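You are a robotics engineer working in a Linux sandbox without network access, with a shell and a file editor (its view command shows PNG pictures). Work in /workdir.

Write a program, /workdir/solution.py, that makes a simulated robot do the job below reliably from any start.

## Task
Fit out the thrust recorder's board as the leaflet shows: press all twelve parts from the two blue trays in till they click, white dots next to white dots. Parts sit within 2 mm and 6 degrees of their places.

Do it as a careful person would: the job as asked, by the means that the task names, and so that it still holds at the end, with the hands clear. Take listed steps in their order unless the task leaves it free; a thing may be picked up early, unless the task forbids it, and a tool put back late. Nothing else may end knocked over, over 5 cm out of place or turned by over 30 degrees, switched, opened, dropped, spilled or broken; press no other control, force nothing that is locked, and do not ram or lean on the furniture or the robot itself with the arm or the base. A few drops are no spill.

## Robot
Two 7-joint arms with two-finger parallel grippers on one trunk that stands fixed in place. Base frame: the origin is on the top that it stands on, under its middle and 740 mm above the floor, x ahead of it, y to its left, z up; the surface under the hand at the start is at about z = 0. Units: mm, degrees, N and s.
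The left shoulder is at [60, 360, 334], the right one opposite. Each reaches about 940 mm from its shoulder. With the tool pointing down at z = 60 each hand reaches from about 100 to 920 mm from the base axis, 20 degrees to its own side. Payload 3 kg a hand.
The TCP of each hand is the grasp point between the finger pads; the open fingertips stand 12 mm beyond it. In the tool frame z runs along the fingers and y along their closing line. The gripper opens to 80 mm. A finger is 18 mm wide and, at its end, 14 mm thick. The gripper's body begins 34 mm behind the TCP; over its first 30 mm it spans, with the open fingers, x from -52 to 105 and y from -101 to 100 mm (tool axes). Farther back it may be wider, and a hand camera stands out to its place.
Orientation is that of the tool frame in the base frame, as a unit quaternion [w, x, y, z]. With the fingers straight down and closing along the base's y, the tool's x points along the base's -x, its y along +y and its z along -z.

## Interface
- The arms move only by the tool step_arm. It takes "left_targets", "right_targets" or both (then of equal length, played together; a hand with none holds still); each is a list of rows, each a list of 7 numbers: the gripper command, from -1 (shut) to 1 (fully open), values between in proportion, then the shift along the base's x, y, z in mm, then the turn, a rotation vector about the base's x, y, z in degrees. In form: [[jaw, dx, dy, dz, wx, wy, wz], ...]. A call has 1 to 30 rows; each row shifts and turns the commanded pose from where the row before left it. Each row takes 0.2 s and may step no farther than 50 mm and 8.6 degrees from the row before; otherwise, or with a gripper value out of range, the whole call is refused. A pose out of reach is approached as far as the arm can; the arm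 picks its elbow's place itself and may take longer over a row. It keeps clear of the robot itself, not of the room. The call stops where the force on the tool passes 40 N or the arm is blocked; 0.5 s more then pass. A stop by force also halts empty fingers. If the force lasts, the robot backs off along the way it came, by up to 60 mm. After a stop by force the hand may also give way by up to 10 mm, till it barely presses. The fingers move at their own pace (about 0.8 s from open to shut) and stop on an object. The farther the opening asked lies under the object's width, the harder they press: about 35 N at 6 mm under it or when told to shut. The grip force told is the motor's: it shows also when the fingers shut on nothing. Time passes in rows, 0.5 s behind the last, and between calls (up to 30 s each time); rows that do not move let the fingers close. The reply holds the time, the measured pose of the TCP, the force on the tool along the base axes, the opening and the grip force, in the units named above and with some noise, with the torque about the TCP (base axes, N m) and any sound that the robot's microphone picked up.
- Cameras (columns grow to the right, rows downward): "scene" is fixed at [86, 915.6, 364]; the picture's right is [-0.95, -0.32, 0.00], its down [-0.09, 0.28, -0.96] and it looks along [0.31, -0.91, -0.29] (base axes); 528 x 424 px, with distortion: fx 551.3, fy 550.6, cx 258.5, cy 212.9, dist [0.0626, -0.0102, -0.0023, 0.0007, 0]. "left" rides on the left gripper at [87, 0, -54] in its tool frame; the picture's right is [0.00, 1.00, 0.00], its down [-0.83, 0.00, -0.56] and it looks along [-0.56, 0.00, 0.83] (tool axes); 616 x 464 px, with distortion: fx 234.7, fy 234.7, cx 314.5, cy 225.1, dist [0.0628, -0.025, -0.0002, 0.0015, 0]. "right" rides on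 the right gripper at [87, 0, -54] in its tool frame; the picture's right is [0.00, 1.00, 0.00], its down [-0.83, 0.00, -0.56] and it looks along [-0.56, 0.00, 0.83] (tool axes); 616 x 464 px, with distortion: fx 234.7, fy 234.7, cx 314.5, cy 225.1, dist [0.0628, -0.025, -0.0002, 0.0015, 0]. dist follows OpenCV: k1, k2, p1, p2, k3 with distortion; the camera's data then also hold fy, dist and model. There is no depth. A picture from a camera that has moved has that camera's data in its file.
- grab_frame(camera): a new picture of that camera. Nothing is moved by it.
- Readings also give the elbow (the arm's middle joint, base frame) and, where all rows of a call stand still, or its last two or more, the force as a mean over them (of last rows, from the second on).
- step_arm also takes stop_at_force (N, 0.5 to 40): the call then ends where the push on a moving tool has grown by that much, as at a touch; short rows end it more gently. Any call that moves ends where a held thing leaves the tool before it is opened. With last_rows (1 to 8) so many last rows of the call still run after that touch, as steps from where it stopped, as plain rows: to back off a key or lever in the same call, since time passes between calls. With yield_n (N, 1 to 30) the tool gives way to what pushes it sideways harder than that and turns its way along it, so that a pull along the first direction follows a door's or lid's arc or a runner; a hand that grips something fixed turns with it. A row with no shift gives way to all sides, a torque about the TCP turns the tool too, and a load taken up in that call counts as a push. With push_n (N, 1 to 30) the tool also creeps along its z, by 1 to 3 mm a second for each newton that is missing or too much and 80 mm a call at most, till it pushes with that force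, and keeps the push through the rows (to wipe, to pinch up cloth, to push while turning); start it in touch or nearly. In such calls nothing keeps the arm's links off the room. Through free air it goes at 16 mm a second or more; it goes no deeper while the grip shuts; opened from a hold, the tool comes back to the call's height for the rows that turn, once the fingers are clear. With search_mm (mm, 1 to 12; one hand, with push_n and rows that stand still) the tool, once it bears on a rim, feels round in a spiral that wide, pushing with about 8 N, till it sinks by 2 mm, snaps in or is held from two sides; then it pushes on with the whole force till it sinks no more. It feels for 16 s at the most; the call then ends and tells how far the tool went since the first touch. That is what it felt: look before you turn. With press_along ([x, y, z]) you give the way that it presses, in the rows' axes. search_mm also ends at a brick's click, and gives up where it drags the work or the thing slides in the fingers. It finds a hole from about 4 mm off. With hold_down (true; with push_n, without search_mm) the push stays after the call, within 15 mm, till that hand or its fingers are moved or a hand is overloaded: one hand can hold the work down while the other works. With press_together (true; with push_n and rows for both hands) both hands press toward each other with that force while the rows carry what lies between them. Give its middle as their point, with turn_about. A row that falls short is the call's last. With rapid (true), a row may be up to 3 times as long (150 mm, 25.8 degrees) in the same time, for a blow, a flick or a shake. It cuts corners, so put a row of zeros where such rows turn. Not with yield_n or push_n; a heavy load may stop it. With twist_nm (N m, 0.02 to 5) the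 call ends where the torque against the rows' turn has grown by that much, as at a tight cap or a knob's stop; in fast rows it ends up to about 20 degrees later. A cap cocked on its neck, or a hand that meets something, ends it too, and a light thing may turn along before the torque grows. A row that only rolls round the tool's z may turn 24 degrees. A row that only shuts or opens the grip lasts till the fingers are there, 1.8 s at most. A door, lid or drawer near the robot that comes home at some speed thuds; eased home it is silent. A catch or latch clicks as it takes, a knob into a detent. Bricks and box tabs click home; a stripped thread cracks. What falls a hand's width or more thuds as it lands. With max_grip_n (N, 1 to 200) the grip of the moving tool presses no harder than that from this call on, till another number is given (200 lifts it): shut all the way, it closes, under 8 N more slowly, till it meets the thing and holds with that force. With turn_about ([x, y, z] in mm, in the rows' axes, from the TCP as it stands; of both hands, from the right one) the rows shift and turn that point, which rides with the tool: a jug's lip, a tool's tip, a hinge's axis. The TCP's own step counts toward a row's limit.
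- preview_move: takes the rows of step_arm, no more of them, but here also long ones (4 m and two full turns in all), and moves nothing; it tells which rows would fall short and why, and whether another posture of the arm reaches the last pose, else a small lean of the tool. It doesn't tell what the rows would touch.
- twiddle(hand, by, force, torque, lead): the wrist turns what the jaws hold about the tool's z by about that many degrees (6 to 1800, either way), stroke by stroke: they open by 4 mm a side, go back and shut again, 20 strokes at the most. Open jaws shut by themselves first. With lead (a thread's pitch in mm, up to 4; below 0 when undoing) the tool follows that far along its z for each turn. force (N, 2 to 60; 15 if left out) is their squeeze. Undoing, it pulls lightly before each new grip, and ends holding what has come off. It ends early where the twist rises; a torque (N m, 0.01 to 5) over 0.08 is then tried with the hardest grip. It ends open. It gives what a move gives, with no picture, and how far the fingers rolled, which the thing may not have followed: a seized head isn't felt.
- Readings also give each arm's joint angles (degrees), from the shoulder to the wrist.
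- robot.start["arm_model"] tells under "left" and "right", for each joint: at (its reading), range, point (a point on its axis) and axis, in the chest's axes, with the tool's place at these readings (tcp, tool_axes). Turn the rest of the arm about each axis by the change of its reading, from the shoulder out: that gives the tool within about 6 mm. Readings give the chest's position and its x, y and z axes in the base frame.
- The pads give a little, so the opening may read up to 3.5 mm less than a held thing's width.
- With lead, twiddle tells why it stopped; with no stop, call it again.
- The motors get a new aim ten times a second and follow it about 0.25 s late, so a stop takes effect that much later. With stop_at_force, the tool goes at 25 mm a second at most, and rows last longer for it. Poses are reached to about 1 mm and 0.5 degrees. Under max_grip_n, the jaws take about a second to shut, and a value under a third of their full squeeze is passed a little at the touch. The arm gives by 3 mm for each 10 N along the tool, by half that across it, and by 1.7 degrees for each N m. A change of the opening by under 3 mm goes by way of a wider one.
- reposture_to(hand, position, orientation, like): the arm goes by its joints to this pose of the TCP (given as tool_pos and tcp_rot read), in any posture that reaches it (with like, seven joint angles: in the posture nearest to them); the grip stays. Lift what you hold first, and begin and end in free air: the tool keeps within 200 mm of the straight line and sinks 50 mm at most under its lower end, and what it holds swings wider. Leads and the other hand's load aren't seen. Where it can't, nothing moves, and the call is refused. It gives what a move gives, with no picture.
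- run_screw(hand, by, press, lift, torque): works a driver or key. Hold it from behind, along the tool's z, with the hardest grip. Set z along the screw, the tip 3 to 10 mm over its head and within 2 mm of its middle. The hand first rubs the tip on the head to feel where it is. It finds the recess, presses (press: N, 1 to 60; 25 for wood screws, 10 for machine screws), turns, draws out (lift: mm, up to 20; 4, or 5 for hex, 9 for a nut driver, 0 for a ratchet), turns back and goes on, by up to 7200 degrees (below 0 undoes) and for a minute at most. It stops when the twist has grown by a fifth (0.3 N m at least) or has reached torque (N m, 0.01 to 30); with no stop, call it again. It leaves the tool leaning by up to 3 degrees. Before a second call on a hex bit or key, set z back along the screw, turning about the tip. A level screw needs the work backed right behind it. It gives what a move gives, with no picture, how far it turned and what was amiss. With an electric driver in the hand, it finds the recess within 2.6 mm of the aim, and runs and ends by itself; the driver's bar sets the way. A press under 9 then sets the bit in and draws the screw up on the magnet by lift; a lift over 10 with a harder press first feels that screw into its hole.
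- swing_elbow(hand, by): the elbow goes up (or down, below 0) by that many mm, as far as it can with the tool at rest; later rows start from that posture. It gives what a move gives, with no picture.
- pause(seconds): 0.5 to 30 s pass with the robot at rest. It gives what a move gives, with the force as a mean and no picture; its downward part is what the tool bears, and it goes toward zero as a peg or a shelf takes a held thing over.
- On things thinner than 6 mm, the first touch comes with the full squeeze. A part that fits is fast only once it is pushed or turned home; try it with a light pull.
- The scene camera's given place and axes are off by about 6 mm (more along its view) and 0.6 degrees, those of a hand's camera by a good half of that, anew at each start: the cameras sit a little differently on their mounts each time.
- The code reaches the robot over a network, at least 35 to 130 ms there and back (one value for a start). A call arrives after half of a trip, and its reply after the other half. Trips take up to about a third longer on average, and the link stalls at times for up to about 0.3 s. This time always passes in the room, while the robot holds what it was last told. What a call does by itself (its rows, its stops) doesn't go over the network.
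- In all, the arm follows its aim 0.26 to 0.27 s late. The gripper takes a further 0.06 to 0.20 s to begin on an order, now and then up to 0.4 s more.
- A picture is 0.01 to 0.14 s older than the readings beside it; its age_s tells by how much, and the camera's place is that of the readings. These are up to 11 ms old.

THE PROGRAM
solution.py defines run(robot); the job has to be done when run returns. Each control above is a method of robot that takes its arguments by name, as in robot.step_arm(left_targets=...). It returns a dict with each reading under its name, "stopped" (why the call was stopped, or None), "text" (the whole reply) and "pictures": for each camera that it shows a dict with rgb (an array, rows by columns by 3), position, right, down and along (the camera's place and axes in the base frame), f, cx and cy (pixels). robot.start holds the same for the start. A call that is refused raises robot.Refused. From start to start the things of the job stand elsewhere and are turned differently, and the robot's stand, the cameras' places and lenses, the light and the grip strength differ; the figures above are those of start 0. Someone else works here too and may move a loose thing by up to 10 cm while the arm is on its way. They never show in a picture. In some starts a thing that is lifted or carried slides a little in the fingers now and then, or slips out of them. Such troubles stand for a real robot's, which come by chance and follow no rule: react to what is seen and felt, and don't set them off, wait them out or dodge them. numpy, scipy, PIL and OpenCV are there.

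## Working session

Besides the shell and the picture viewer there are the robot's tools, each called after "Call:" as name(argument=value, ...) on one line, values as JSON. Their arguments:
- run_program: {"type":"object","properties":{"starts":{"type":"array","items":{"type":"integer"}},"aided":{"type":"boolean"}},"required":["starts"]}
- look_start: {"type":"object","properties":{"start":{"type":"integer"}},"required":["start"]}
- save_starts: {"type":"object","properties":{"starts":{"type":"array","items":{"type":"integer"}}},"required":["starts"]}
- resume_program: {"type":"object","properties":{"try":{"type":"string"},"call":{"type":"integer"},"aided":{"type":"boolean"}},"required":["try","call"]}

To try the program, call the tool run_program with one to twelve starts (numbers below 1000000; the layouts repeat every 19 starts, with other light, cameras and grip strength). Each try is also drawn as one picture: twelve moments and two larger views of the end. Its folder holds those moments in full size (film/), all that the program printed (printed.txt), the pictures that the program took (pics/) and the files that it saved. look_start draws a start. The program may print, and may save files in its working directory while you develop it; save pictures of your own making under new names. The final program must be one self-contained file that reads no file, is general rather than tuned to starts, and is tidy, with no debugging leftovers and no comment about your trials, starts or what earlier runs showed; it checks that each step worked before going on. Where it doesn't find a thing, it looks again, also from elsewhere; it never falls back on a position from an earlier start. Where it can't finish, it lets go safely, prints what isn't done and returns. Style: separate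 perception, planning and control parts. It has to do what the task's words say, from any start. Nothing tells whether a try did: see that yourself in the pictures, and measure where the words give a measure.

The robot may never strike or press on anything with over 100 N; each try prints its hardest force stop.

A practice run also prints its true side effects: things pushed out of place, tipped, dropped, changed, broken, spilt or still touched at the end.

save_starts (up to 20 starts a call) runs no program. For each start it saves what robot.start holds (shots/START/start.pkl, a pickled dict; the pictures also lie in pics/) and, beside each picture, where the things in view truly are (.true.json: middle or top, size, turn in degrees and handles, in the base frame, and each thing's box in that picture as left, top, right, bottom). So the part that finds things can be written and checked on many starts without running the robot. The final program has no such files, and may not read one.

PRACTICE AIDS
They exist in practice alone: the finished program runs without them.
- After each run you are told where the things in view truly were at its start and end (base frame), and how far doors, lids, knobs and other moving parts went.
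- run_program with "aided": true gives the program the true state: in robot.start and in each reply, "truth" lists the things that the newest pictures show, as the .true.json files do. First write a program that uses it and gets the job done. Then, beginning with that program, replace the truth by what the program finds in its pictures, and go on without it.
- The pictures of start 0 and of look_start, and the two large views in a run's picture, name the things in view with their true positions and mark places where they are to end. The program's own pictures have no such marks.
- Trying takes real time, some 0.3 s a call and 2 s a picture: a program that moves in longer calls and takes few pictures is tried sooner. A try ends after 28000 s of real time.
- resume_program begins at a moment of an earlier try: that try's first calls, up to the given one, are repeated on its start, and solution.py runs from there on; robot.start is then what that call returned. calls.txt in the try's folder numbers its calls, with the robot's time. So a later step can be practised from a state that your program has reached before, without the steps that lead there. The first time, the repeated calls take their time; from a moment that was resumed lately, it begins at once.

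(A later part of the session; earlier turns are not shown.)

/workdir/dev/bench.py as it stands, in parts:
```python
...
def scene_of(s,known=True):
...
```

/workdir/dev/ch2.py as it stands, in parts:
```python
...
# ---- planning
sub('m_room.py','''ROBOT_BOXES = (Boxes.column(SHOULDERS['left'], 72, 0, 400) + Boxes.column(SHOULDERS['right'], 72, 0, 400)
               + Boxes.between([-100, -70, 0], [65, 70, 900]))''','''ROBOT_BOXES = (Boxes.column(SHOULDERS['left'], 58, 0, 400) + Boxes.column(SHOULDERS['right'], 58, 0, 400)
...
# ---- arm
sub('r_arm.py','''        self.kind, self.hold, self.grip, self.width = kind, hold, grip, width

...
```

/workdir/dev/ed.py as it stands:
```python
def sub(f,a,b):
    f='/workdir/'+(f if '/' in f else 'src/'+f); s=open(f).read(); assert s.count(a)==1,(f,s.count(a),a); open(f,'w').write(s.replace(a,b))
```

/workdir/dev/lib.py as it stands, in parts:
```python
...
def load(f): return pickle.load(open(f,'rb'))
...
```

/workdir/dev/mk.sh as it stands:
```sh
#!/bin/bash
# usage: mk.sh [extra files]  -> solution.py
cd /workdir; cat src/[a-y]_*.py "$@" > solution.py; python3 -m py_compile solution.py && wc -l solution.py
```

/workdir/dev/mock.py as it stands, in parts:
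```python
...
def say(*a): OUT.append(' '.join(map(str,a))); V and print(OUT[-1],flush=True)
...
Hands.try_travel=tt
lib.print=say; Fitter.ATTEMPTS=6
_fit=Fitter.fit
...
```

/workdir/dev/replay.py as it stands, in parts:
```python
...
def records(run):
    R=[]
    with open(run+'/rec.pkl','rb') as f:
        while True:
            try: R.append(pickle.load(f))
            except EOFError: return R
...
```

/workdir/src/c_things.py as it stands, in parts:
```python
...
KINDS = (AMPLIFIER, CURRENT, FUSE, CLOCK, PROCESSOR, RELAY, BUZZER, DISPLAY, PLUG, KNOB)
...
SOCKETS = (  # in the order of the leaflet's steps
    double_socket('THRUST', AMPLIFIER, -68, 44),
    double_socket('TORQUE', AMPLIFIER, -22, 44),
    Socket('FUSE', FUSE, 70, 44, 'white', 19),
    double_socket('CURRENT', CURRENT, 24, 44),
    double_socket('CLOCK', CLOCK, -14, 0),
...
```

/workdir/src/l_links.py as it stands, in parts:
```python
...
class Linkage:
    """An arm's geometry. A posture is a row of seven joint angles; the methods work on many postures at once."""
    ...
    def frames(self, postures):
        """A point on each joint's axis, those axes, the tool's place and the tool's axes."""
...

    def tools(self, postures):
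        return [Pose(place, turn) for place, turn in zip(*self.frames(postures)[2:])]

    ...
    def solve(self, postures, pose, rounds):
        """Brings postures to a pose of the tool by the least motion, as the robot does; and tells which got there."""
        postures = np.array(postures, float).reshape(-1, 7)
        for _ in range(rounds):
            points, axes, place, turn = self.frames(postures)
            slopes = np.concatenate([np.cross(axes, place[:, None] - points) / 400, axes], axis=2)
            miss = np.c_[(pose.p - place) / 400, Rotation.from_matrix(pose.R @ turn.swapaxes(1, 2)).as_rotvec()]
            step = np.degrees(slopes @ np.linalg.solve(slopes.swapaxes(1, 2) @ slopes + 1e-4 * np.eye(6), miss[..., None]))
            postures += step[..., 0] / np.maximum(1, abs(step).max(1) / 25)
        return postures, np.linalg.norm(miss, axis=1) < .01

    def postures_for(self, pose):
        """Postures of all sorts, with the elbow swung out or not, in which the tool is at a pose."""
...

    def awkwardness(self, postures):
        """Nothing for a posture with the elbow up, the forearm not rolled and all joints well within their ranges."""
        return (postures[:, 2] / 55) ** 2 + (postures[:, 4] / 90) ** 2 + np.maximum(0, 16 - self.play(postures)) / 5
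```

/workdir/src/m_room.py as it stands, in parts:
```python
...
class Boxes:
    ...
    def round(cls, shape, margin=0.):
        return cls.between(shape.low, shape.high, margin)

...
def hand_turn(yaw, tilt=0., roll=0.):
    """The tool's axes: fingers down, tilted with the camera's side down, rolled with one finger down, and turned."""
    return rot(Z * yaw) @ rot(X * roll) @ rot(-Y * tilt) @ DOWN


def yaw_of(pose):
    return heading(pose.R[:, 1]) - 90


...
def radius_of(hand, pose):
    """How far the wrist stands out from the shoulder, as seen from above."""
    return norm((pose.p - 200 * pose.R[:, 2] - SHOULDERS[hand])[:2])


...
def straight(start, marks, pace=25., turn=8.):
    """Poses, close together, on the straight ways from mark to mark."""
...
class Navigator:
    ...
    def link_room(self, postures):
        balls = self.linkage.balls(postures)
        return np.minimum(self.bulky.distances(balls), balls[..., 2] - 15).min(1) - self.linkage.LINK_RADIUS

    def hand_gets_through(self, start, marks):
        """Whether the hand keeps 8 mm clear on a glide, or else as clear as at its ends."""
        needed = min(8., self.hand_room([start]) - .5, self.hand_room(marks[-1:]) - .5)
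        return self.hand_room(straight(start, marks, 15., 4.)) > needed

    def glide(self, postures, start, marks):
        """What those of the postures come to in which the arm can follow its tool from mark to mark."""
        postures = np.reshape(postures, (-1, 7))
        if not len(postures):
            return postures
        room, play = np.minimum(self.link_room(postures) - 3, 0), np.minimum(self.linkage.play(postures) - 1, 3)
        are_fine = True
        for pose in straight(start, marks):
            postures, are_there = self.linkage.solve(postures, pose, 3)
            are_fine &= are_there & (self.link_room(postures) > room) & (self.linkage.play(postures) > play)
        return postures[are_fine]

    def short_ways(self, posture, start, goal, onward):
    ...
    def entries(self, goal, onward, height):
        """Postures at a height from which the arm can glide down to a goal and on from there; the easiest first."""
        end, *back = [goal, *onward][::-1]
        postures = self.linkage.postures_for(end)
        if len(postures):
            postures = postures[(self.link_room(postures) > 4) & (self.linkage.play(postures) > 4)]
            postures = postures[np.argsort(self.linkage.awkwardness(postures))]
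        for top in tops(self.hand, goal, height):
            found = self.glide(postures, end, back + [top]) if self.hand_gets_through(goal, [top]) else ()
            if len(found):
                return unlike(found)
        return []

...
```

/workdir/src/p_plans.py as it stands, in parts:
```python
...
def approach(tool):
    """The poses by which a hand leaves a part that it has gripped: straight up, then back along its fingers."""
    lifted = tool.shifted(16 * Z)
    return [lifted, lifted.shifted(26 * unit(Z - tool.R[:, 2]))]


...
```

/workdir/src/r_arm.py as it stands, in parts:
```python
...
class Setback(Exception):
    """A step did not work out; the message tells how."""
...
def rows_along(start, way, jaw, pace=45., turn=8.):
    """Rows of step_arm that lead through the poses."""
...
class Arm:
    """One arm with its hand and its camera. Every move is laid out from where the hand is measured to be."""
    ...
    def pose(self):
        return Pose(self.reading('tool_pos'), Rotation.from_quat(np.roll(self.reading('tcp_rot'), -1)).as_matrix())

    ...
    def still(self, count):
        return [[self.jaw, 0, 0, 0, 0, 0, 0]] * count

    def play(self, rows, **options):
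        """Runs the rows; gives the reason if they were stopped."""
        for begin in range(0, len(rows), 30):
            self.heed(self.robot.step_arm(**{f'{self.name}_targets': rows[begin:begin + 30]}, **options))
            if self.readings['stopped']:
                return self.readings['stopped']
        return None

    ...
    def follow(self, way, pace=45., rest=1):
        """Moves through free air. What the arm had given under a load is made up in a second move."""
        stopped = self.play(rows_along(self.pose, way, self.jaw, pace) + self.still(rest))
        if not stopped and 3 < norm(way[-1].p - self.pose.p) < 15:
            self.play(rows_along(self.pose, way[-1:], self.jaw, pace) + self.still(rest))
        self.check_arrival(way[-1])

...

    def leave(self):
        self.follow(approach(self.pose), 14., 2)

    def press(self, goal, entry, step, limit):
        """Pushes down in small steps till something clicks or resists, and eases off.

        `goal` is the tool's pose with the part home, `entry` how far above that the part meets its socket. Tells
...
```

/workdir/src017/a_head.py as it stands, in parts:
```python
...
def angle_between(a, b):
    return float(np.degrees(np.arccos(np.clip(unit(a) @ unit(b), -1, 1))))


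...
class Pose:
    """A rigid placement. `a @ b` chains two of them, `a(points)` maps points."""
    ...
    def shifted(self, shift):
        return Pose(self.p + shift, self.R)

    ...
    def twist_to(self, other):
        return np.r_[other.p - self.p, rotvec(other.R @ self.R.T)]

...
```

```bash
cd /workdir/dev; export OMP_NUM_THREADS=1; cat bench.py; cat tab.txt | cut -c1-260 | sed -n '1,40p'; python3 - <<'E'
import re
s=open('mock.py').read()
s=s.replace("lib.print=say;","""_ca=Arm.check_arrival
def ca(a,p):
    try: _ca(a,p)
    except Setback:
        say('MISS',a.posture,a.pose.twist_to(p),[f.name for f in traceback.extract_stack()[-6:-1]]); raise
Arm.check_arrival=ca
lib.print=say;""")
open('mock.py','w').write(s)
E
(V=1 timeout 500 python3 mock.py 3 5 15 > a.log 2>&1 &) ; V=1 timeout 500 python3 mock.py 18 9 > b.log 2>&1; sleep 5; grep -h "^MISS" a.log b.log | cut -c1-250
```

```text
from lib import *
def things(s):
    T=[]
    for f in glob.glob(f'/workdir/shots/{s}/pics/*.true.json'):
        j=json.load(open(f)); j=j if isinstance(j,list) else j.get('things') or list(j.values())[0]
        for t in j:
            if not any(u['name']==t['name'] and norm(np.subtract(u['centre'],t['centre']))<3 for u in T): T.append(t)
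    return T
def scene_of(s,known=True):
    T=things(s); sc=Scene(); get=lambda w:[t for t in T if w in t['name']]
    b=get('carrier')[0]; sc.board=Pose([*b['centre'][:2],0],rot(Z*b['yaw']))
    l=get('leaflet')[0]; R=rot(Z*(l['yaw']+90)); sc.leaflet=Pose(np.r_[l['centre'][:2],0]-R@X*96.5,R)
    sc.note_room(sc.leaflet.p[1]-735,sc.leaflet.p[1]+700); sc.standing=(Boxes.round(LEAFLET,4).at(sc.leaflet@LEAFLET_LEAN)+Boxes.between([LEAFLET_DEPTH+15,-2000,0],[600,2000,2000]).at(sc.leaflet))
    tr=[t['centre'] for t in get(' tray')]
    if len(tr)==1: tr.append([365,tr[0][1]+510])
    sc.trays=[Pose([*c[:2],0]) for c in tr]
    for t in sc.trays: sc.small+=Boxes.between(TRAY.low[1:],TRAY.high[1:],.3).at(t)
    for t in T:
        w=t['name'].split()
        if len(w)>1 and w[1] in KN and 'tray' not in w:
            k=KN[w[1]]; R=rot(Z*t['yaw'])
            if t['tilt']>170: R=R@rot(X*180)
            elif t['tilt']>45: R=R@(rot(Y*90) if k is FUSE and t['foot_top_z'][1]>15 else rot(X*(90 if s%2 else -90)))
            p=Pose(t['centre']-R@k.shape.middle,R); p=p.shifted(Z*(sc.floor_at(np.array(t['centre']))-lowest(k,p)))
            part=Part((k,),p.p); part.identify(k,p,[]); sc.parts.append(part)
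        elif t.get('size') and not any(x in t['name'] for x in('carrier','leaflet',' tray')):
            sc.standing+=Boxes([[0,0,0]],np.eye(3),np.array(t['size'])/2+5).at(Pose(t['centre'],rot(Z*t['yaw'])))
    return sc,T
if __name__=='__main__':
  for s in range(int(sys.argv[1]),int(sys.argv[2])):
    sc,T=scene_of(s); out=[]
    for sock in SOCKETS:
        P=[p for p in sc.parts if p.kind is sock.kind]
        if not P: out.append(sock.label+':missing'); continue
        part=P[0]; up=upper_side(part.kind,part.pose)[2]>.7
        pl=(direct_plans(sc,part,sock,'left') if up else handover_plans(sc,part,sock))
        w='%s%s'%(sock.label,part.place[:2].round().astype(int).tolist())
        if pl:
            if pl[0][1].cost>2.5 or len(pl)<2: out.append('%s %s%d c%.1f'%(w,'d' if up else 'h',len(pl),pl[0][1].cost))
        else:
            pl=move_plans(sc,part)
            out.append('%s MOVE%d c%.1f'%(w,len(pl),pl[0][1].cost) if pl else '%s DRAG%d'%(w,len(drag_plans(sc,part))))
        sc.parts.remove(part); sc.seated.append(sock)
    print(s,' | '.join(out),flush=True)
== start 0 L [546.2, 105.2, 309.3] R [552.2, -402.7, 261.8] scene [ 86.  915.6 364. ] (424, 528, 3) (464, 616, 3) 234.7 chest [-0.1, 0.0, 333.8]
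    recorder carrier board     [356.0, 4.0, 18.0] [216.0, 146.0, 36.0] -94.0 0 [0.0, 36.0]
    blue processor module      [183.0, 145.0, 6.0] [44.0, 19.0, 13.0] 132.0 0 [0.0, 13.0]
    green amplifier module     [452.0, 246.0, 9.0] [30.0, 20.0, 11.0] -74.0 0 [4.0, 15.0]
    green amplifier module     [242.0, -242.0, 5.0] [30.0, 20.0, 11.0] -92.0 0 [0.0, 11.0]
    red current module         [481.0, -83.0, 6.0] [26.0, 18.0, 13.0] 45.0 0 [0.0, 13.0]
    purple clock module        [255.0, 399.0, 6.0] [24.0, 22.0, 13.0] 114.0 0 [0.0, 13.0]
    teal display module        [479.0, 103.0, 6.0] [42.0, 26.0, 11.0] -38.0 0 [0.0, 11.0]
    orange relay               [471.0, -32.0, 10.0] [19.0, 16.0, 20.0] -156.0 0 [0.0, 21.0]
    black buzzer               [492.0, 25.0, 8.0] [14.0, 14.0, 15.0] 59.0 0 [0.0, 15.0]
    yellow fuse                [346.0, -340.0, 6.0] [19.0, 5.0, 17.0] -39.0 87 [3.0, 9.0]
    green terminal plug        [405.0, -263.0, 10.0] [21.0, 12.0, 20.0] -103.0 90 [4.0, 16.0]
    green terminal plug        [382.0, 196.0, 10.0] [21.0, 12.0, 20.0] 71.0 90 [4.0, 16.0]
    silver menu knob           [205.0, 29.0, 8.0] [18.0, 18.0, 15.0] 47.0 0 [0.0, 15.0]
    thrust recorder leaflet    [615.0, -10.0, 133.0] [420.0, 193.0, 265.0] -90.0 0 [0.0, 265.0]
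    blue parts tray            [365.0, -265.0, 7.0] [220.0, 220.0, 14.0] -90.0 0 [0.0, 14.0]
    yellow duster              [341.0, -594.0, 17.0] None None None None
== start 1 L [552.1, 92.8, 301.8] R [496.8, -452.2, 248.6] scene [ -51.7   88.8 1046.2] (424, 528, 3) (464, 616, 3) 234.7 chest [0.1, -0.2, 334.0]
    recorder carrier board     [338.0, -80.0, 18.0] [216.0, 146.0, 36.0] -3.0 0 [0.0, 36.0]
    blue processor module      [278.0, 114.0, 10.0] [44.0, 19.0, 13.0] -102.0 0 [4.0, 17.0]
    green amplifier module     [323.0, 277.0, 9.0] [30.0, 20.0, 11.0] -118.0 0 [4.0, 15.0]
    green amplifier module     [450.0, -302.0, 9.0] [30.0, 20.0, 11.0] 127.0 0 [4.0, 15.0]
    red current module         [352.0, -407.0, 10.0] [26.0, 18.0, 13.0] 108.0 0 [4.0, 17.0]
    purple clock module        [312.0, 346.0, 6.0] [24.0, 22.0, 13.0] -42.0 0 [0.0, 13.0]
    teal display module        [200.0, 267.0, 6.0] [42.0, 26.0, 11.0] 147.0 0 [0.0, 11.0]
    orange relay               [238.0, -359.0, 10.0] [19.0, 16.0, 20.0] 2.0 0 [0.0, 21.0]
    black buzzer               [462.0, 286.0, 11.0] [14.0, 14.0, 15.0] -166.0 90 [3.0, 19.0]
    yellow fuse                [478.0, -59.0, 9.0] [19.0, 5.0, 17.0] -121.0 0 [0.0, 17.0]
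    green terminal plug        [271.0, 45.0, 6.0] [21.0, 12.0, 20.0] -155.0 90 [0.0, 12.0]
    green terminal plug        [316.0, 190.0, 10.0] [21.0, 12.0, 20.0] 34.0 90 [4.0, 16.0]
    silver menu knob           [275.0, -305.0, 12.0] [18.0, 18.0, 15.0] -3.0 0 [4.0, 19.0]
    thrust recorder leaflet    [611.0, -32.0, 133.0] [420.0, 193.0, 265.0] -91.0 0 [0.0, 265.0]
    blue parts tray            [365.0, -315.0, 7.0] [220.0, 220.0, 14.0] -90.0 0 [0.0, 14.0]
    yellow duster              [341.0, -644.0, 17.0] None None None None
== start 2 L [623.7, 241.7, 296.6] R [593.9, -308.9, 273.4] scene [ -6.1  40.2 988.2] (424, 528, 3) (464, 616, 3) 234.7 chest [0.0, 0.0, 333.9]
    recorder carrier board     [354.0, 6.0, 18.0] [216.0, 146.0, 36.0] -91.0 0 [0.0, 36.0]
    blue processor module      [161.0, 285.0, 6.0] [44.0, 19.0, 13.0] 35.0 0 [0.0, 13.0]
    green amplifier module     [416.0, 196.0, 9.0] [30.0, 20.0, 11.0] 74.0 0 [4.0, 15.0]
    green amplifier module     [308.0, -190.0, 9.0] [30.0, 20.0, 11.0] 138.0 0 [4.0, 15.0]
    red current module         [240.0, -232.0, 6.0] [26.0, 18.0, 13.0] 94.0 0 [0.0, 13.0]
MISS [103.   4. -56. 169.  19.  10.  22.] [-0.  0. 13. -0. -0.  0.] ['advance', 'try_by_handover', 'seat', 'leave', 'follow']
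MISS [ 83.   5. -55. 168.  23.  10. -16.] [-0.  0. 13. -0.  0.  0.] ['advance', 'try_by_handover', 'seat', 'leave', 'follow']
MISS [ 56.   8. -65. 170.  45.  22.  -5.] [ 1.  1. 13.  0.  0. -0.] ['advance', 'try_directly', 'pick', 'leave', 'follow']
MISS [  81.    6.  -52.  169.   32.    9. -109.] [-0. -0. 13.  0.  0. -0.] ['advance', 'try_directly', 'seat', 'leave', 'follow']
MISS [-49.   6.  49. 169. -32.   8. -75.] [-0.  0. 13. -0.  0. -0.] ['advance', 'try_directly', 'seat', 'leave', 'follow']
MISS [-101.    7.   89.  170.  -36.   12.  -36.] [  0.  -0. -31.  -0.   0.  -0.] ['view_from', 'tt', 'try_travel', 'try_gliding', 'follow']
```

```bash
cd /workdir/dev; export OMP_NUM_THREADS=1; cat > t_z.py <<'E'
from bench import *
np.set_printoptions(precision=1,suppress=True,linewidth=200)
st=load('/workdir/shots/3/start.pkl'); chest=Pose(st['chest position'],np.transpose(st['chest axes']))
L=Linkage(st['arm_model']['right'],chest); print(L.range.T)
for q in ([103,4,-56,169,19,10,22],[83,5,-55,168,23,10,-16],[56,8,-65,170,45,22,-5]):
    q=np.array(q,float); p=L.tools(q)[0]; print('pose',p.p,radius_of('right',p),yaw_of(p),angle_between(-p.R[:,2],Z))
    for dz in (5,13,30,60):
        for r in (3,10):
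            n,t=L.solve(q,p.shifted(dz*Z),r); print(dz,r,n[0],t)
    P=L.postures_for(p); P=P[np.argsort(L.awkwardness(P))]; print(np.c_[P,L.awkwardness(P)][::3][:8])
E
python3 t_z.py
```

```text
[[-164.  -99. -164.    6. -164.  -33. -209.]
 [ 164.   99.  164.  174.  164.  179.  119.]]
pose [ 298.2 -150.6   71.7] 319.58924259912396 6.312096294645102 0.7060827150723761
5 3 [108.7   1.4 -65.4 169.7   6.1  10.5  31. ] [ True]
5 10 [108.7   1.3 -65.4 169.7   6.1  10.5  31. ] [ True]
13 3 [109.4  -4.5 -73.9 169.4 -20.   13.2  48.9] [False]
13 10 [109.6  -4.4 -74.  169.4 -19.8  13.2  48.7] [ True]
30 3 [ 96.2 -12.6 -66.1 168.5 -38.7  20.5  61.4] [False]
30 10 [ 99.2 -12.2 -67.9 168.6 -35.4  20.2  59.2] [ True]
60 3 [ 81.9 -19.8 -56.8 168.  -56.   26.8  73.1] [False]
60 10 [ 90.7 -22.4 -60.4 168.2 -41.2  30.6  63.2] [ True]
[[ 40.9   1.9   0.2 169.5  -0.9   9.3  35.8   2.3]
 [ 45.2   1.9  -3.8 169.5  -0.1   9.3  35.2   2.3]
 [ 35.7   1.9   5.2 169.5  -2.    9.3  36.5   2.3]
 [ 30.7   1.9   9.9 169.5  -3.    9.3  37.2   2.3]
 [ 20.9   2.   19.1 169.5  -5.    9.3  38.6   2.4]
 [ 62.4   2.  -20.  169.5   3.4   9.3  32.8   2.4]
 [ 15.    2.1  24.6 169.5  -6.4   9.4  39.6   2.5]
 [ 71.8   2.2 -28.6 169.5   5.7   9.3  31.2   2.6]]
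pose [ 361.8 -242.6   72.5] 324.02310179470754 21.427169718835373 0.22277516706072237
5 3 [ 89.2   2.7 -64.2 168.8  12.5  10.4  -8.6] [ True]
5 10 [ 89.2   2.7 -64.2 168.8  12.5  10.4  -8.6] [ True]
13 3 [ 94.3  -3.8 -78.2 168.8 -18.2  12.7  12.5] [False]
13 10 [ 94.4  -3.8 -78.2 168.8 -18.1  12.7  12.5] [ True]
30 3 [ 75.4 -12.2 -65.9 167.5 -41.8  20.   28.6] [False]
30 10 [ 81.1 -11.6 -69.6 167.9 -34.9  19.5  23.9] [ True]
60 3 [ 66.1 -15.4 -59.7 167.9 -52.   22.   35.6] [False]
60 10 [ 71.5 -21.5 -61.  167.5 -40.8  29.8  27.8] [ True]
[[ 20.6   2.3   0.4 168.8  -1.5   8.9   1.    2.2]
 [ 16.6   2.4   4.1 168.8  -2.5   8.9   1.7   2.2]
 [ 26.1   2.4  -4.7 168.8  -0.1   8.9   0.1   2.2]
 [  9.3   2.4  10.9 168.8  -4.3   9.    3.    2.2]
 [ 40.9   2.5 -18.4 168.8   3.7   9.   -2.5   2.3]
 [ 42.2   2.5 -19.6 168.8   4.1   9.   -2.8   2.3]
 [ 48.8   2.6 -25.7 168.7   6.    9.   -4.1   2.4]
 [ 52.6   2.7 -29.1 168.7   7.2   9.   -5.    2.4]]
pose [ 307.  -437.3   52.1] 295.03468356385224 -48.50468221597 12.230492652394684
5 3 [ 62.    4.8 -73.4 171.2  36.8  20.9   0.8] [ True]
5 10 [ 62.1   4.8 -73.4 171.2  36.8  20.9   0.8] [ True]
13 3 [ 73.4   2.1 -86.6 172.7  29.8  20.1   5.9] [False]
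13 10 [  89.7    5.2 -101.6  171.7   34.7   22.7    2.5] [ True]
30 3 [ 52.6  -6.5 -73.5 175.2   5.9  18.   22.3] [False]
30 10 [ 30.3 -11.2 -57.3 173.9 -10.4  23.7  32.8] [ True]
60 3 [ 52.1  -6.9 -72.8 175.7   5.9  18.4  22.5] [False]
60 10 [ 19.5 -21.  -49.7 173.9 -20.1  33.1  39.9] [ True]
[[-16.6   2.3   1.2 172.   24.6  17.2   8.9   2.9]
 [ -6.9   2.3  -8.  171.9  25.9  17.4   8.    2.9]
 [-24.7   2.3   9.  172.1  23.5  17.1   9.7   2.9]
 [-30.1   2.3  14.1 172.1  22.7  17.   10.2   3. ]
 [  5.1   2.5 -19.5 171.7  27.7  17.7   6.8   3. ]
 [  9.    2.6 -23.1 171.7  28.3  17.8   6.4   3. ]
 [-43.6   2.4  26.9 172.2  20.6  16.7  11.6   3.1]
 [ 23.7   3.1 -36.9 171.5  31.1  18.3   4.5   3.3]]
```

```bash
cd /workdir/dev; export OMP_NUM_THREADS=1; python3 - <<'E'
from bench import *
for s in range(19):
    sc,T=scene_of(s); print(s,len(sc.parts),[k.name for k in KINDS if sum(p.kind is k for p in sc.parts)<sum(x.kind is k for x in SOCKETS)])
E
cat replay.py; ls /workdir/runs | tail -20
```

```text
0 12 []
1 12 []
2 12 []
3 12 []
4 12 []
5 12 []
6 11 ['fuse']
7 12 []
8 12 []
9 10 ['fuse', 'buzzer']
10 12 []
11 12 []
12 12 []
13 11 ['buzzer']
14 12 []
15 12 []
16 12 []
17 12 []
18 12 []
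"""replay(run, upto) re-runs the present code on a recorded try; gives the Fitter at that call."""
import lib
lib.REPLAY=True
exec(compile(open('/workdir/dev/z_log.py').read(),'z_log','exec'),lib.__dict__)
from lib import *
class _S: n=0; truth=[]; t=0
lib.SPY=_S(); lib.LOG=open(os.devnull,'w')
class Done(BaseException): pass
def records(run):
    R=[]
    with open(run+'/rec.pkl','rb') as f:
        while True:
            try: R.append(pickle.load(f))
            except EOFError: return R
def unpack(r): return {**r,'pictures':{c:{**p,'rgb':cv2.imdecode(p['rgb'],1)} for c,p in r['pictures'].items()}}
def rundir(s): return s if '/' in str(s) else sorted(glob.glob(f'/workdir/runs/*_start{s}'))[-1]
class Fake:
    class Refused(Exception): pass
    def __init__(s,run,upto): s.R=records(rundir(run)); s.start=unpack(s.R[0][2]); s.i=0; s.upto=upto
    def __getattr__(s,n):
        def f(**k):
            s.i+=1
            if s.i>s.upto or s.i>=len(s.R): raise Done
            if s.R[s.i][0]!=n: print('DIVERGED at',s.i,n,s.R[s.i][0]); raise Done
            r=s.R[s.i][2]
            if isinstance(r,str): raise s.Refused(r)
            return unpack(r)
        return f
def replay(run,upto=10**9,quiet=True):
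    lib.SPY=Spy(Fake(run,upto)); f=Fitter(lib.SPY)
    if not quiet: lib.LOG=sys.stdout
    try: f.work()
    except Done: pass
    return f
def grabbed(run,mount):
    """all views of a recorded run, by call number"""
    R=records(rundir(run)); st=unpack(R[0][2]); V={}; rd=dict(st)
    class Rb:
        start=st
        def grab_frame(s,camera): return s.r
    rb=Rb(); A={h:Arm(rb,h,rd) for h in SHOULDERS}
    for h in A: A[h].mount=mount[h]
    class Lazy(dict):
        def __missing__(s,n):
            k=n
            while R[k][0]!='step_arm': k-=1
            rd.update(R[k][2]); rb.r=unpack(R[n][2]); v=A[R[n][1]['camera']].look(); v.truth=rb.r.get('truth'); v.width=A[v.hand].width; return v
    return Lazy(),R
def logged(run):
    import re
    L=[l for l in open(rundir(run)+'/log.txt') if ' calibrate ' in l]; R=records(rundir(run)); M={}; B={}
    for l in L:
        a=[np.array(x.split(),float) for x in re.findall(r'\[([^\]]*)\]',l)]; n=int(l.split()[0])
        while R[n][0]!='grab_frame': n-=1
        h=R[n][1]['camera']; M[h]=Pose(a[0],rot(a[1])); B[h]=Pose(a[2],rot(Z*float(l.split(']')[-1].split()[0])))
    return M,B
015_start8
015_start9
016_start11
017_start39
017_start40
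017_start41
017_start43
017_start46
017_start47
017_start49
017_start50
017_start51
017_start52
017_start54
017_start56
018_start0
018_start1
018_start2
018_start3
018_start5
```

```bash
cd /workdir/dev; export OMP_NUM_THREADS=1; python3 - <<'E'
from replay import *
np.set_printoptions(precision=1,suppress=True,linewidth=200)
Q=[]
for run in sorted(glob.glob('/workdir/runs/017_*'))[:6]+sorted(glob.glob('/workdir/runs/018_*')):
    try: R=records(run)
    except Exception as e: print(run,e); continue
    for n,k,r in R:
        if isinstance(r,dict) and 'left_joint angles' in r: Q+= [r['left_joint angles'],r['right_joint angles']]
Q=np.array(Q); print(len(Q)); print(Q.min(0),Q.max(0)); print(np.histogram(Q[:,3],bins=np.arange(160,176,1.)))
E
```

```text
/workdir/runs/018_start0 [Errno 2] No such file or directory: '/workdir/runs/018_start0/rec.pkl'
/workdir/runs/018_start1 [Errno 2] No such file or directory: '/workdir/runs/018_start1/rec.pkl'
/workdir/runs/018_start2 [Errno 2] No such file or directory: '/workdir/runs/018_start2/rec.pkl'
/workdir/runs/018_start3 [Errno 2] No such file or directory: '/workdir/runs/018_start3/rec.pkl'
/workdir/runs/018_start5 [Errno 2] No such file or directory: '/workdir/runs/018_start5/rec.pkl'
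4978
[-135.3  -93.2 -154.9   55.4 -163.9  -32.9 -199.5] [163.8  82.4 163.9 173.8 164.8 134.  118.8]
(array([16, 10, 24, 13,  4, 12, 28,  6,  9,  3,  6,  8,  0,  3,  0]), array([160., 161., 162., 163., 164., 165., 166., 167., 168., 169., 170., 171., 172., 173., 174., 175.]))
```

```bash
cd /workdir/dev; export OMP_NUM_THREADS=1; cat > t_z.py <<'E'
from bench import *
np.set_printoptions(precision=2,suppress=True,linewidth=200)
st=load('/workdir/shots/3/start.pkl'); chest=Pose(st['chest position'],np.transpose(st['chest axes']))
L=Linkage(st['arm_model']['right'],chest)
def sv(q):
    points,axes,place,turn=L.frames(q); s=np.concatenate([np.cross(axes,place[:,None]-points)/400,axes],axis=2); return np.linalg.svd(s)[1][:,-1]
for q in ([103,4,-56,169,19,10,22],[83,5,-55,168,23,10,-16],[56,8,-65,170,45,22,-5],[41,2,0,169.5,0,9.3,36],[-16.6,2.3,1.2,172,24.6,17.2,8.9],[22.6,1.5,5.1,120.1,-0.2,58.3,27.8],[-101,7,89,170,-36,12,-36],[40,20,0,150,0,10,36],[40,20,40,150,30,30,36],[40,2,40,150,30,30,36],[0,60,0,60,0,60,0]):
    print(q,sv(np.array(q,float)))
for r in (252,270,290,310,330,360):
  for z in (30,70,110,200):
    p=Pose([60+r*.8,-360+r*.6,z],hand_turn(37)); P=L.postures_for(p)
    if not len(P): print(r,z,'none'); continue
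    P=P[np.argsort(L.awkwardness(P))]; print(r,z,len(P),P[0].round(),L.awkwardness(P[:1]),sv(P[:1]),'| best sv',P[sv(P).argmax()].round(),sv(P).max().round(2))
E
python3 t_z.py
```

```text
[103, 4, -56, 169, 19, 10, 22] [0.04]
[83, 5, -55, 168, 23, 10, -16] [0.05]
[56, 8, -65, 170, 45, 22, -5] [0.06]
[41, 2, 0, 169.5, 0, 9.3, 36] [0.13]
[-16.6, 2.3, 1.2, 172, 24.6, 17.2, 8.9] [0.17]
[22.6, 1.5, 5.1, 120.1, -0.2, 58.3, 27.8] [0.41]
[-101, 7, 89, 170, -36, 12, -36] [0.05]
[40, 20, 0, 150, 0, 10, 36] [0.24]
[40, 20, 40, 150, 30, 30, 36] [0.3]
[40, 2, 40, 150, 30, 30, 36] [0.26]
[0, 60, 0, 60, 0, 60, 0] [0.18]
252 30 28 [ 54.  14.   3. 166.  91.  -1. -71.] [2.65] [0.05] | best sv [126.  30. -60. 167.  97.  26. -66.] 0.17
252 70 6 [149.  28. -85. 173.  82.  29. -53.] [6.21] [0.12] | best sv [149.  28. -85. 173.  82.  29. -53.] 0.12
252 110 none
252 200 none
270 30 32 [ 56.  14.  -0. 166.  79.   0. -60.] [2.38] [0.05] | best sv [125.  33. -61. 165.  95.  28. -64.] 0.18
270 70 10 [144.  30. -82. 170.  80.  30. -53.] [5.45] [0.14] | best sv [144.  30. -82. 170.  80.  30. -53.] 0.14
270 110 8 [-16. -34.  75. 174.  67.  37. -43.] [5.55] [0.18] | best sv [ 92. -38. -78. 173. -70.  40.  44.] 0.19
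270 200 9 [  1. -52.  48. 174.  44.  56. -31.] [4.19] [0.29] | best sv [ 82. -61. -58. 173. -55.  65.  38.] 0.29
290 30 52 [ 70.  15. -15. 164.  73.   4. -55.] [1.98] [0.08] | best sv [123.  35. -61. 162.  92.  30. -62.] 0.2
290 70 12 [135.  20. -78. 168.  69.  21. -47.] [4.64] [0.1] | best sv [139.  32. -80. 167.  79.  32. -53.] 0.16
290 110 18 [ -0. -16.  49. 174.  36.  21. -24.] [4.12] [0.2] | best sv [ -0. -16.  49. 174.  36.  21. -24.] 0.2
290 200 48 [ 37. -35.  -0. 174.  -0.  41.  -0.] [3.12] [0.35] | best sv [ 37. -35.  -0. 174.  -0.  41.  -0.] 0.35
310 30 53 [ 65.  15. -13. 163.  62.   4. -46.] [1.55] [0.08] | best sv [121.  37. -61. 160.  89.  31. -61.] 0.22
310 70 54 [ 37.   2.  -0. 171.   0.   7.  -0.] [2.62] [0.1] | best sv [135.  33. -77. 164.  77.  33. -52.] 0.18
310 110 53 [ 37.  -9.  -0. 172.  -0.  17.  -0.] [2.85] [0.24] | best sv [ 37.  -9.  -0. 172.  -0.  17.  -0.] 0.24
310 200 49 [ 37. -30.  -0. 170.  -0.  40.  -0.] [2.46] [0.39] | best sv [ 37. -30.  -0. 170.  -0.  40.  -0.] 0.39
330 30 54 [ 69.  17. -18. 161.  57.   6. -43.] [1.04] [0.1] | best sv [118.  38. -61. 157.  86.  32. -59.] 0.23
330 70 54 [ 37.   4.  -0. 168.   0.   9.  -0.] [1.93] [0.13] | best sv [131.  34. -75. 160.  76.  34. -51.] 0.2
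330 110 52 [ 37.  -7.  -0. 169.  -0.  18.  -0.] [2.15] [0.23] | best sv [ 37.  -7.  -0. 169.  -0.  18.  -0.] 0.23
330 200 50 [ 37. -26.  -0. 167.  -0.  39.  -0.] [1.79] [0.42] | best sv [ 37. -26.  -0. 167.  -0.  39.  -0.] 0.42
360 30 54 [ 13.  18.  14. 158. -41.   7.  30.] [0.27] [0.13] | best sv [114.  40. -60. 152.  83.  34. -57.] 0.25
360 70 54 [ 37.   7.  -0. 162.   0.  11.  -0.] [0.9] [0.16] | best sv [125.  36. -72. 156.  73.  36. -50.] 0.23
360 110 54 [ 37.  -2.  -0. 163.   0.  19.  -0.] [1.09] [0.24] | best sv [ 37.  -2.  -0. 163.   0.  19.  -0.] 0.24
360 200 53 [ 37. -20.  -0. 162.  -0.  38.  -0.] [0.76] [0.46] | best sv [ 37. -20.  -0. 162.  -0.  38.  -0.] 0.46
```

```bash
cd /workdir/dev; export OMP_NUM_THREADS=1; python3 - <<'E'
from ed import sub
sub('l_links.py','''            points, axes, place, turn = self.frames(postures)
            slopes = np.concatenate([np.cross(axes, place[:, None] - points) / 400, axes], axis=2)
            miss = np.c_[(pose.p - place) / 400, Rotation.from_matrix(pose.R @ turn.swapaxes(1, 2)).as_rotvec()]
            step = np.degrees(slopes @ np.linalg.solve(slopes.swapaxes(1, 2) @ slopes + 1e-4 * np.eye(6), miss[..., None]))
            postures += step[..., 0] / np.maximum(1, abs(step).max(1) / 25)
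''','''            slopes, place, turn = self.slopes(postures)
            miss = np.c_[(pose.p - place) / 400, Rotation.from_matrix(pose.R @ turn.swapaxes(1, 2)).as_rotvec()]
            step = slopes @ np.linalg.solve(slopes.swapaxes(1, 2) @ slopes + 1e-4 * np.eye(6), miss[..., None])
            postures += np.degrees(step[..., 0] / np.maximum(1, abs(step).max(1) / .45))
''')
sub('l_links.py','''    def tools(self, postures):''','''    def slopes(self, postures):
        """How the tool shifts (in units of 400 mm) and turns with each joint; and the tool's place and axes."""
        points, axes, place, turn = self.frames(postures)
        return np.concatenate([np.cross(axes, place[:, None] - points) / 400, axes], axis=2), place, turn

    def tools(self, postures):''')
sub('l_links.py','''    def awkwardness(self, postures):
        """Nothing for a posture with the elbow up, the forearm not rolled and all joints well within their ranges."""
        return (postures[:, 2] / 55) ** 2 + (postures[:, 4] / 90) ** 2 + np.maximum(0, 16 - self.play(postures)) / 5
''','''    def agility(self, postures):
        """How readily the tool moves in its least easy direction: nothing where two joints do the same."""
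        return np.linalg.svd(self.slopes(postures)[0], compute_uv=False)[:, -1]

    def awkwardness(self, postures):
        """Nothing for an agile posture with the elbow up, the forearm not rolled and no joint near its end."""
        return ((postures[:, 2] / 55) ** 2 + (postures[:, 4] / 90) ** 2 + np.maximum(0, 16 - self.play(postures)) / 6
                + np.maximum(0, .13 - self.agility(postures)) * 30)
''')
sub('m_room.py','''        room, play = np.minimum(self.link_room(postures) - 3, 0), np.minimum(self.linkage.play(postures) - 1, 3)
        are_fine = True
        for pose in straight(start, marks):
            postures, are_there = self.linkage.solve(postures, pose, 3)
            are_fine &= are_there & (self.link_room(postures) > room) & (self.linkage.play(postures) > play)
        return postures[are_fine]
''','''        needed, are_fine = np.minimum(self.margins(postures) - [3, 1, .01], [0, 1, .06]), True
        for pose in straight(start, marks):
            postures, are_there = self.linkage.solve(postures, pose, 3)
            are_fine &= are_there & (self.margins(postures) > needed).all(1)
        return postures[are_fine]
''')
sub('m_room.py','''    def hand_gets_through(self''','''    def margins(self, postures):
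        """For each posture: the room for its links, the play of its joints and its agility."""
        return np.c_[self.link_room(postures), self.linkage.play(postures), self.linkage.agility(postures)]

    def hand_gets_through(self''')
sub('m_room.py','''postures[(self.link_room(postures) > 4) & (self.linkage.play(postures) > 4)]''','''postures[(self.margins(postures) > [4, 2, .07]).all(1)]''')
sub('r_arm.py','''    def leave(self):
        self.follow(approach(self.pose), 14., 2)
''','''    def leave(self):
        """Rises from a part, as far as the arm can follow."""
        stopped = self.play(rows_along(self.pose, approach(self.pose), self.jaw, 14.) + self.still(2))
        if stopped:
            raise Setback(f'the {self.name} hand is caught ({stopped})')
''')
E
(V=1 timeout 570 python3 mock.py 3 5 15 1 7 > a.log 2>&1 &) ; V=1 timeout 570 python3 mock.py 18 11 0 2 14 > b.log 2>&1; sleep 5; grep -hE "^MISS|^[0-9]+ t" a.log b.log | cut -c1-350
```

```text
3 t588 cpu60 step288 swing99 pv143 pvno0 no0 look52 wall99 awk6.6 | moved fuse r t33 | all twelve parts are in
5 t700 cpu69 step356 swing116 pv177 pvno0 no0 look68 wall99 awk5.6 | moved ampl l t22 | drag curr [ 202. -334.] r t54 | moved curr l t22 | moved cloc l t0 | all twelve parts are in
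15 t640 cpu56 step320 swing97 pv158 pvno1 no1 look56 wall99 awk7.5 | moved buzz l t12 | moved term r t0 | all twelve parts are in
1 t772 cpu54 step386 swing121 pv192 pvno1 no1 look80 wall99 awk6.6 | moved ampl r t0 | moved curr r t0 | drag proc [296. 132.] r t0 | drag buzz [444. 268.] l t0 | moved buzz l t0 | moved term l t0 | all twelve parts are in
7 t699 cpu59 step355 swing106 pv173 pvno0 no0 look68 wall99 awk6.9 | moved curr r t0 | drag cloc [300. 266.] r t0 | moved rela r t33 | moved term l t0 | moved term l t12 | all twelve parts are in
18 t621 cpu73 step302 swing102 pv147 pvno0 no0 look53 wall21 awk7.1 | calib 5 | moved buzz l t45 | moved term r t0 | all twelve parts are in
11 t666 cpu64 step333 swing99 pv161 pvno0 no1 look58 wall99 awk6.0 | moved ampl l t33 | moved ampl r t45 | moved term r t45 | all twelve parts are in
0 t692 cpu57 step352 swing93 pv170 pvno1 no1 look60 wall99 awk6.8 | moved fuse r t0 | moved curr r t33 | moved cloc l t33 | moved disp r t22 | all twelve parts are in
2 t625 cpu47 step317 swing92 pv154 pvno0 no0 look56 wall99 awk5.7 | moved fuse r t0 | moved proc l t45 | all twelve parts are in
14 t583 cpu49 step311 swing81 pv147 pvno1 no1 look56 wall99 awk5.7 | moved buzz r t22 | moved term l t12 x2 | all twelve parts are in
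```

```bash
cd /workdir; dev/mk.sh dev/z_log.py; cat dev/lg.sh
```

```text
2697 solution.py
#!/bin/bash
cd /workdir; cut -c1-${2:-200} $(ls -d runs/*_start$1 | tail -1)/log.txt | sed 's/  */ /g; s/\[ /[/g'
```

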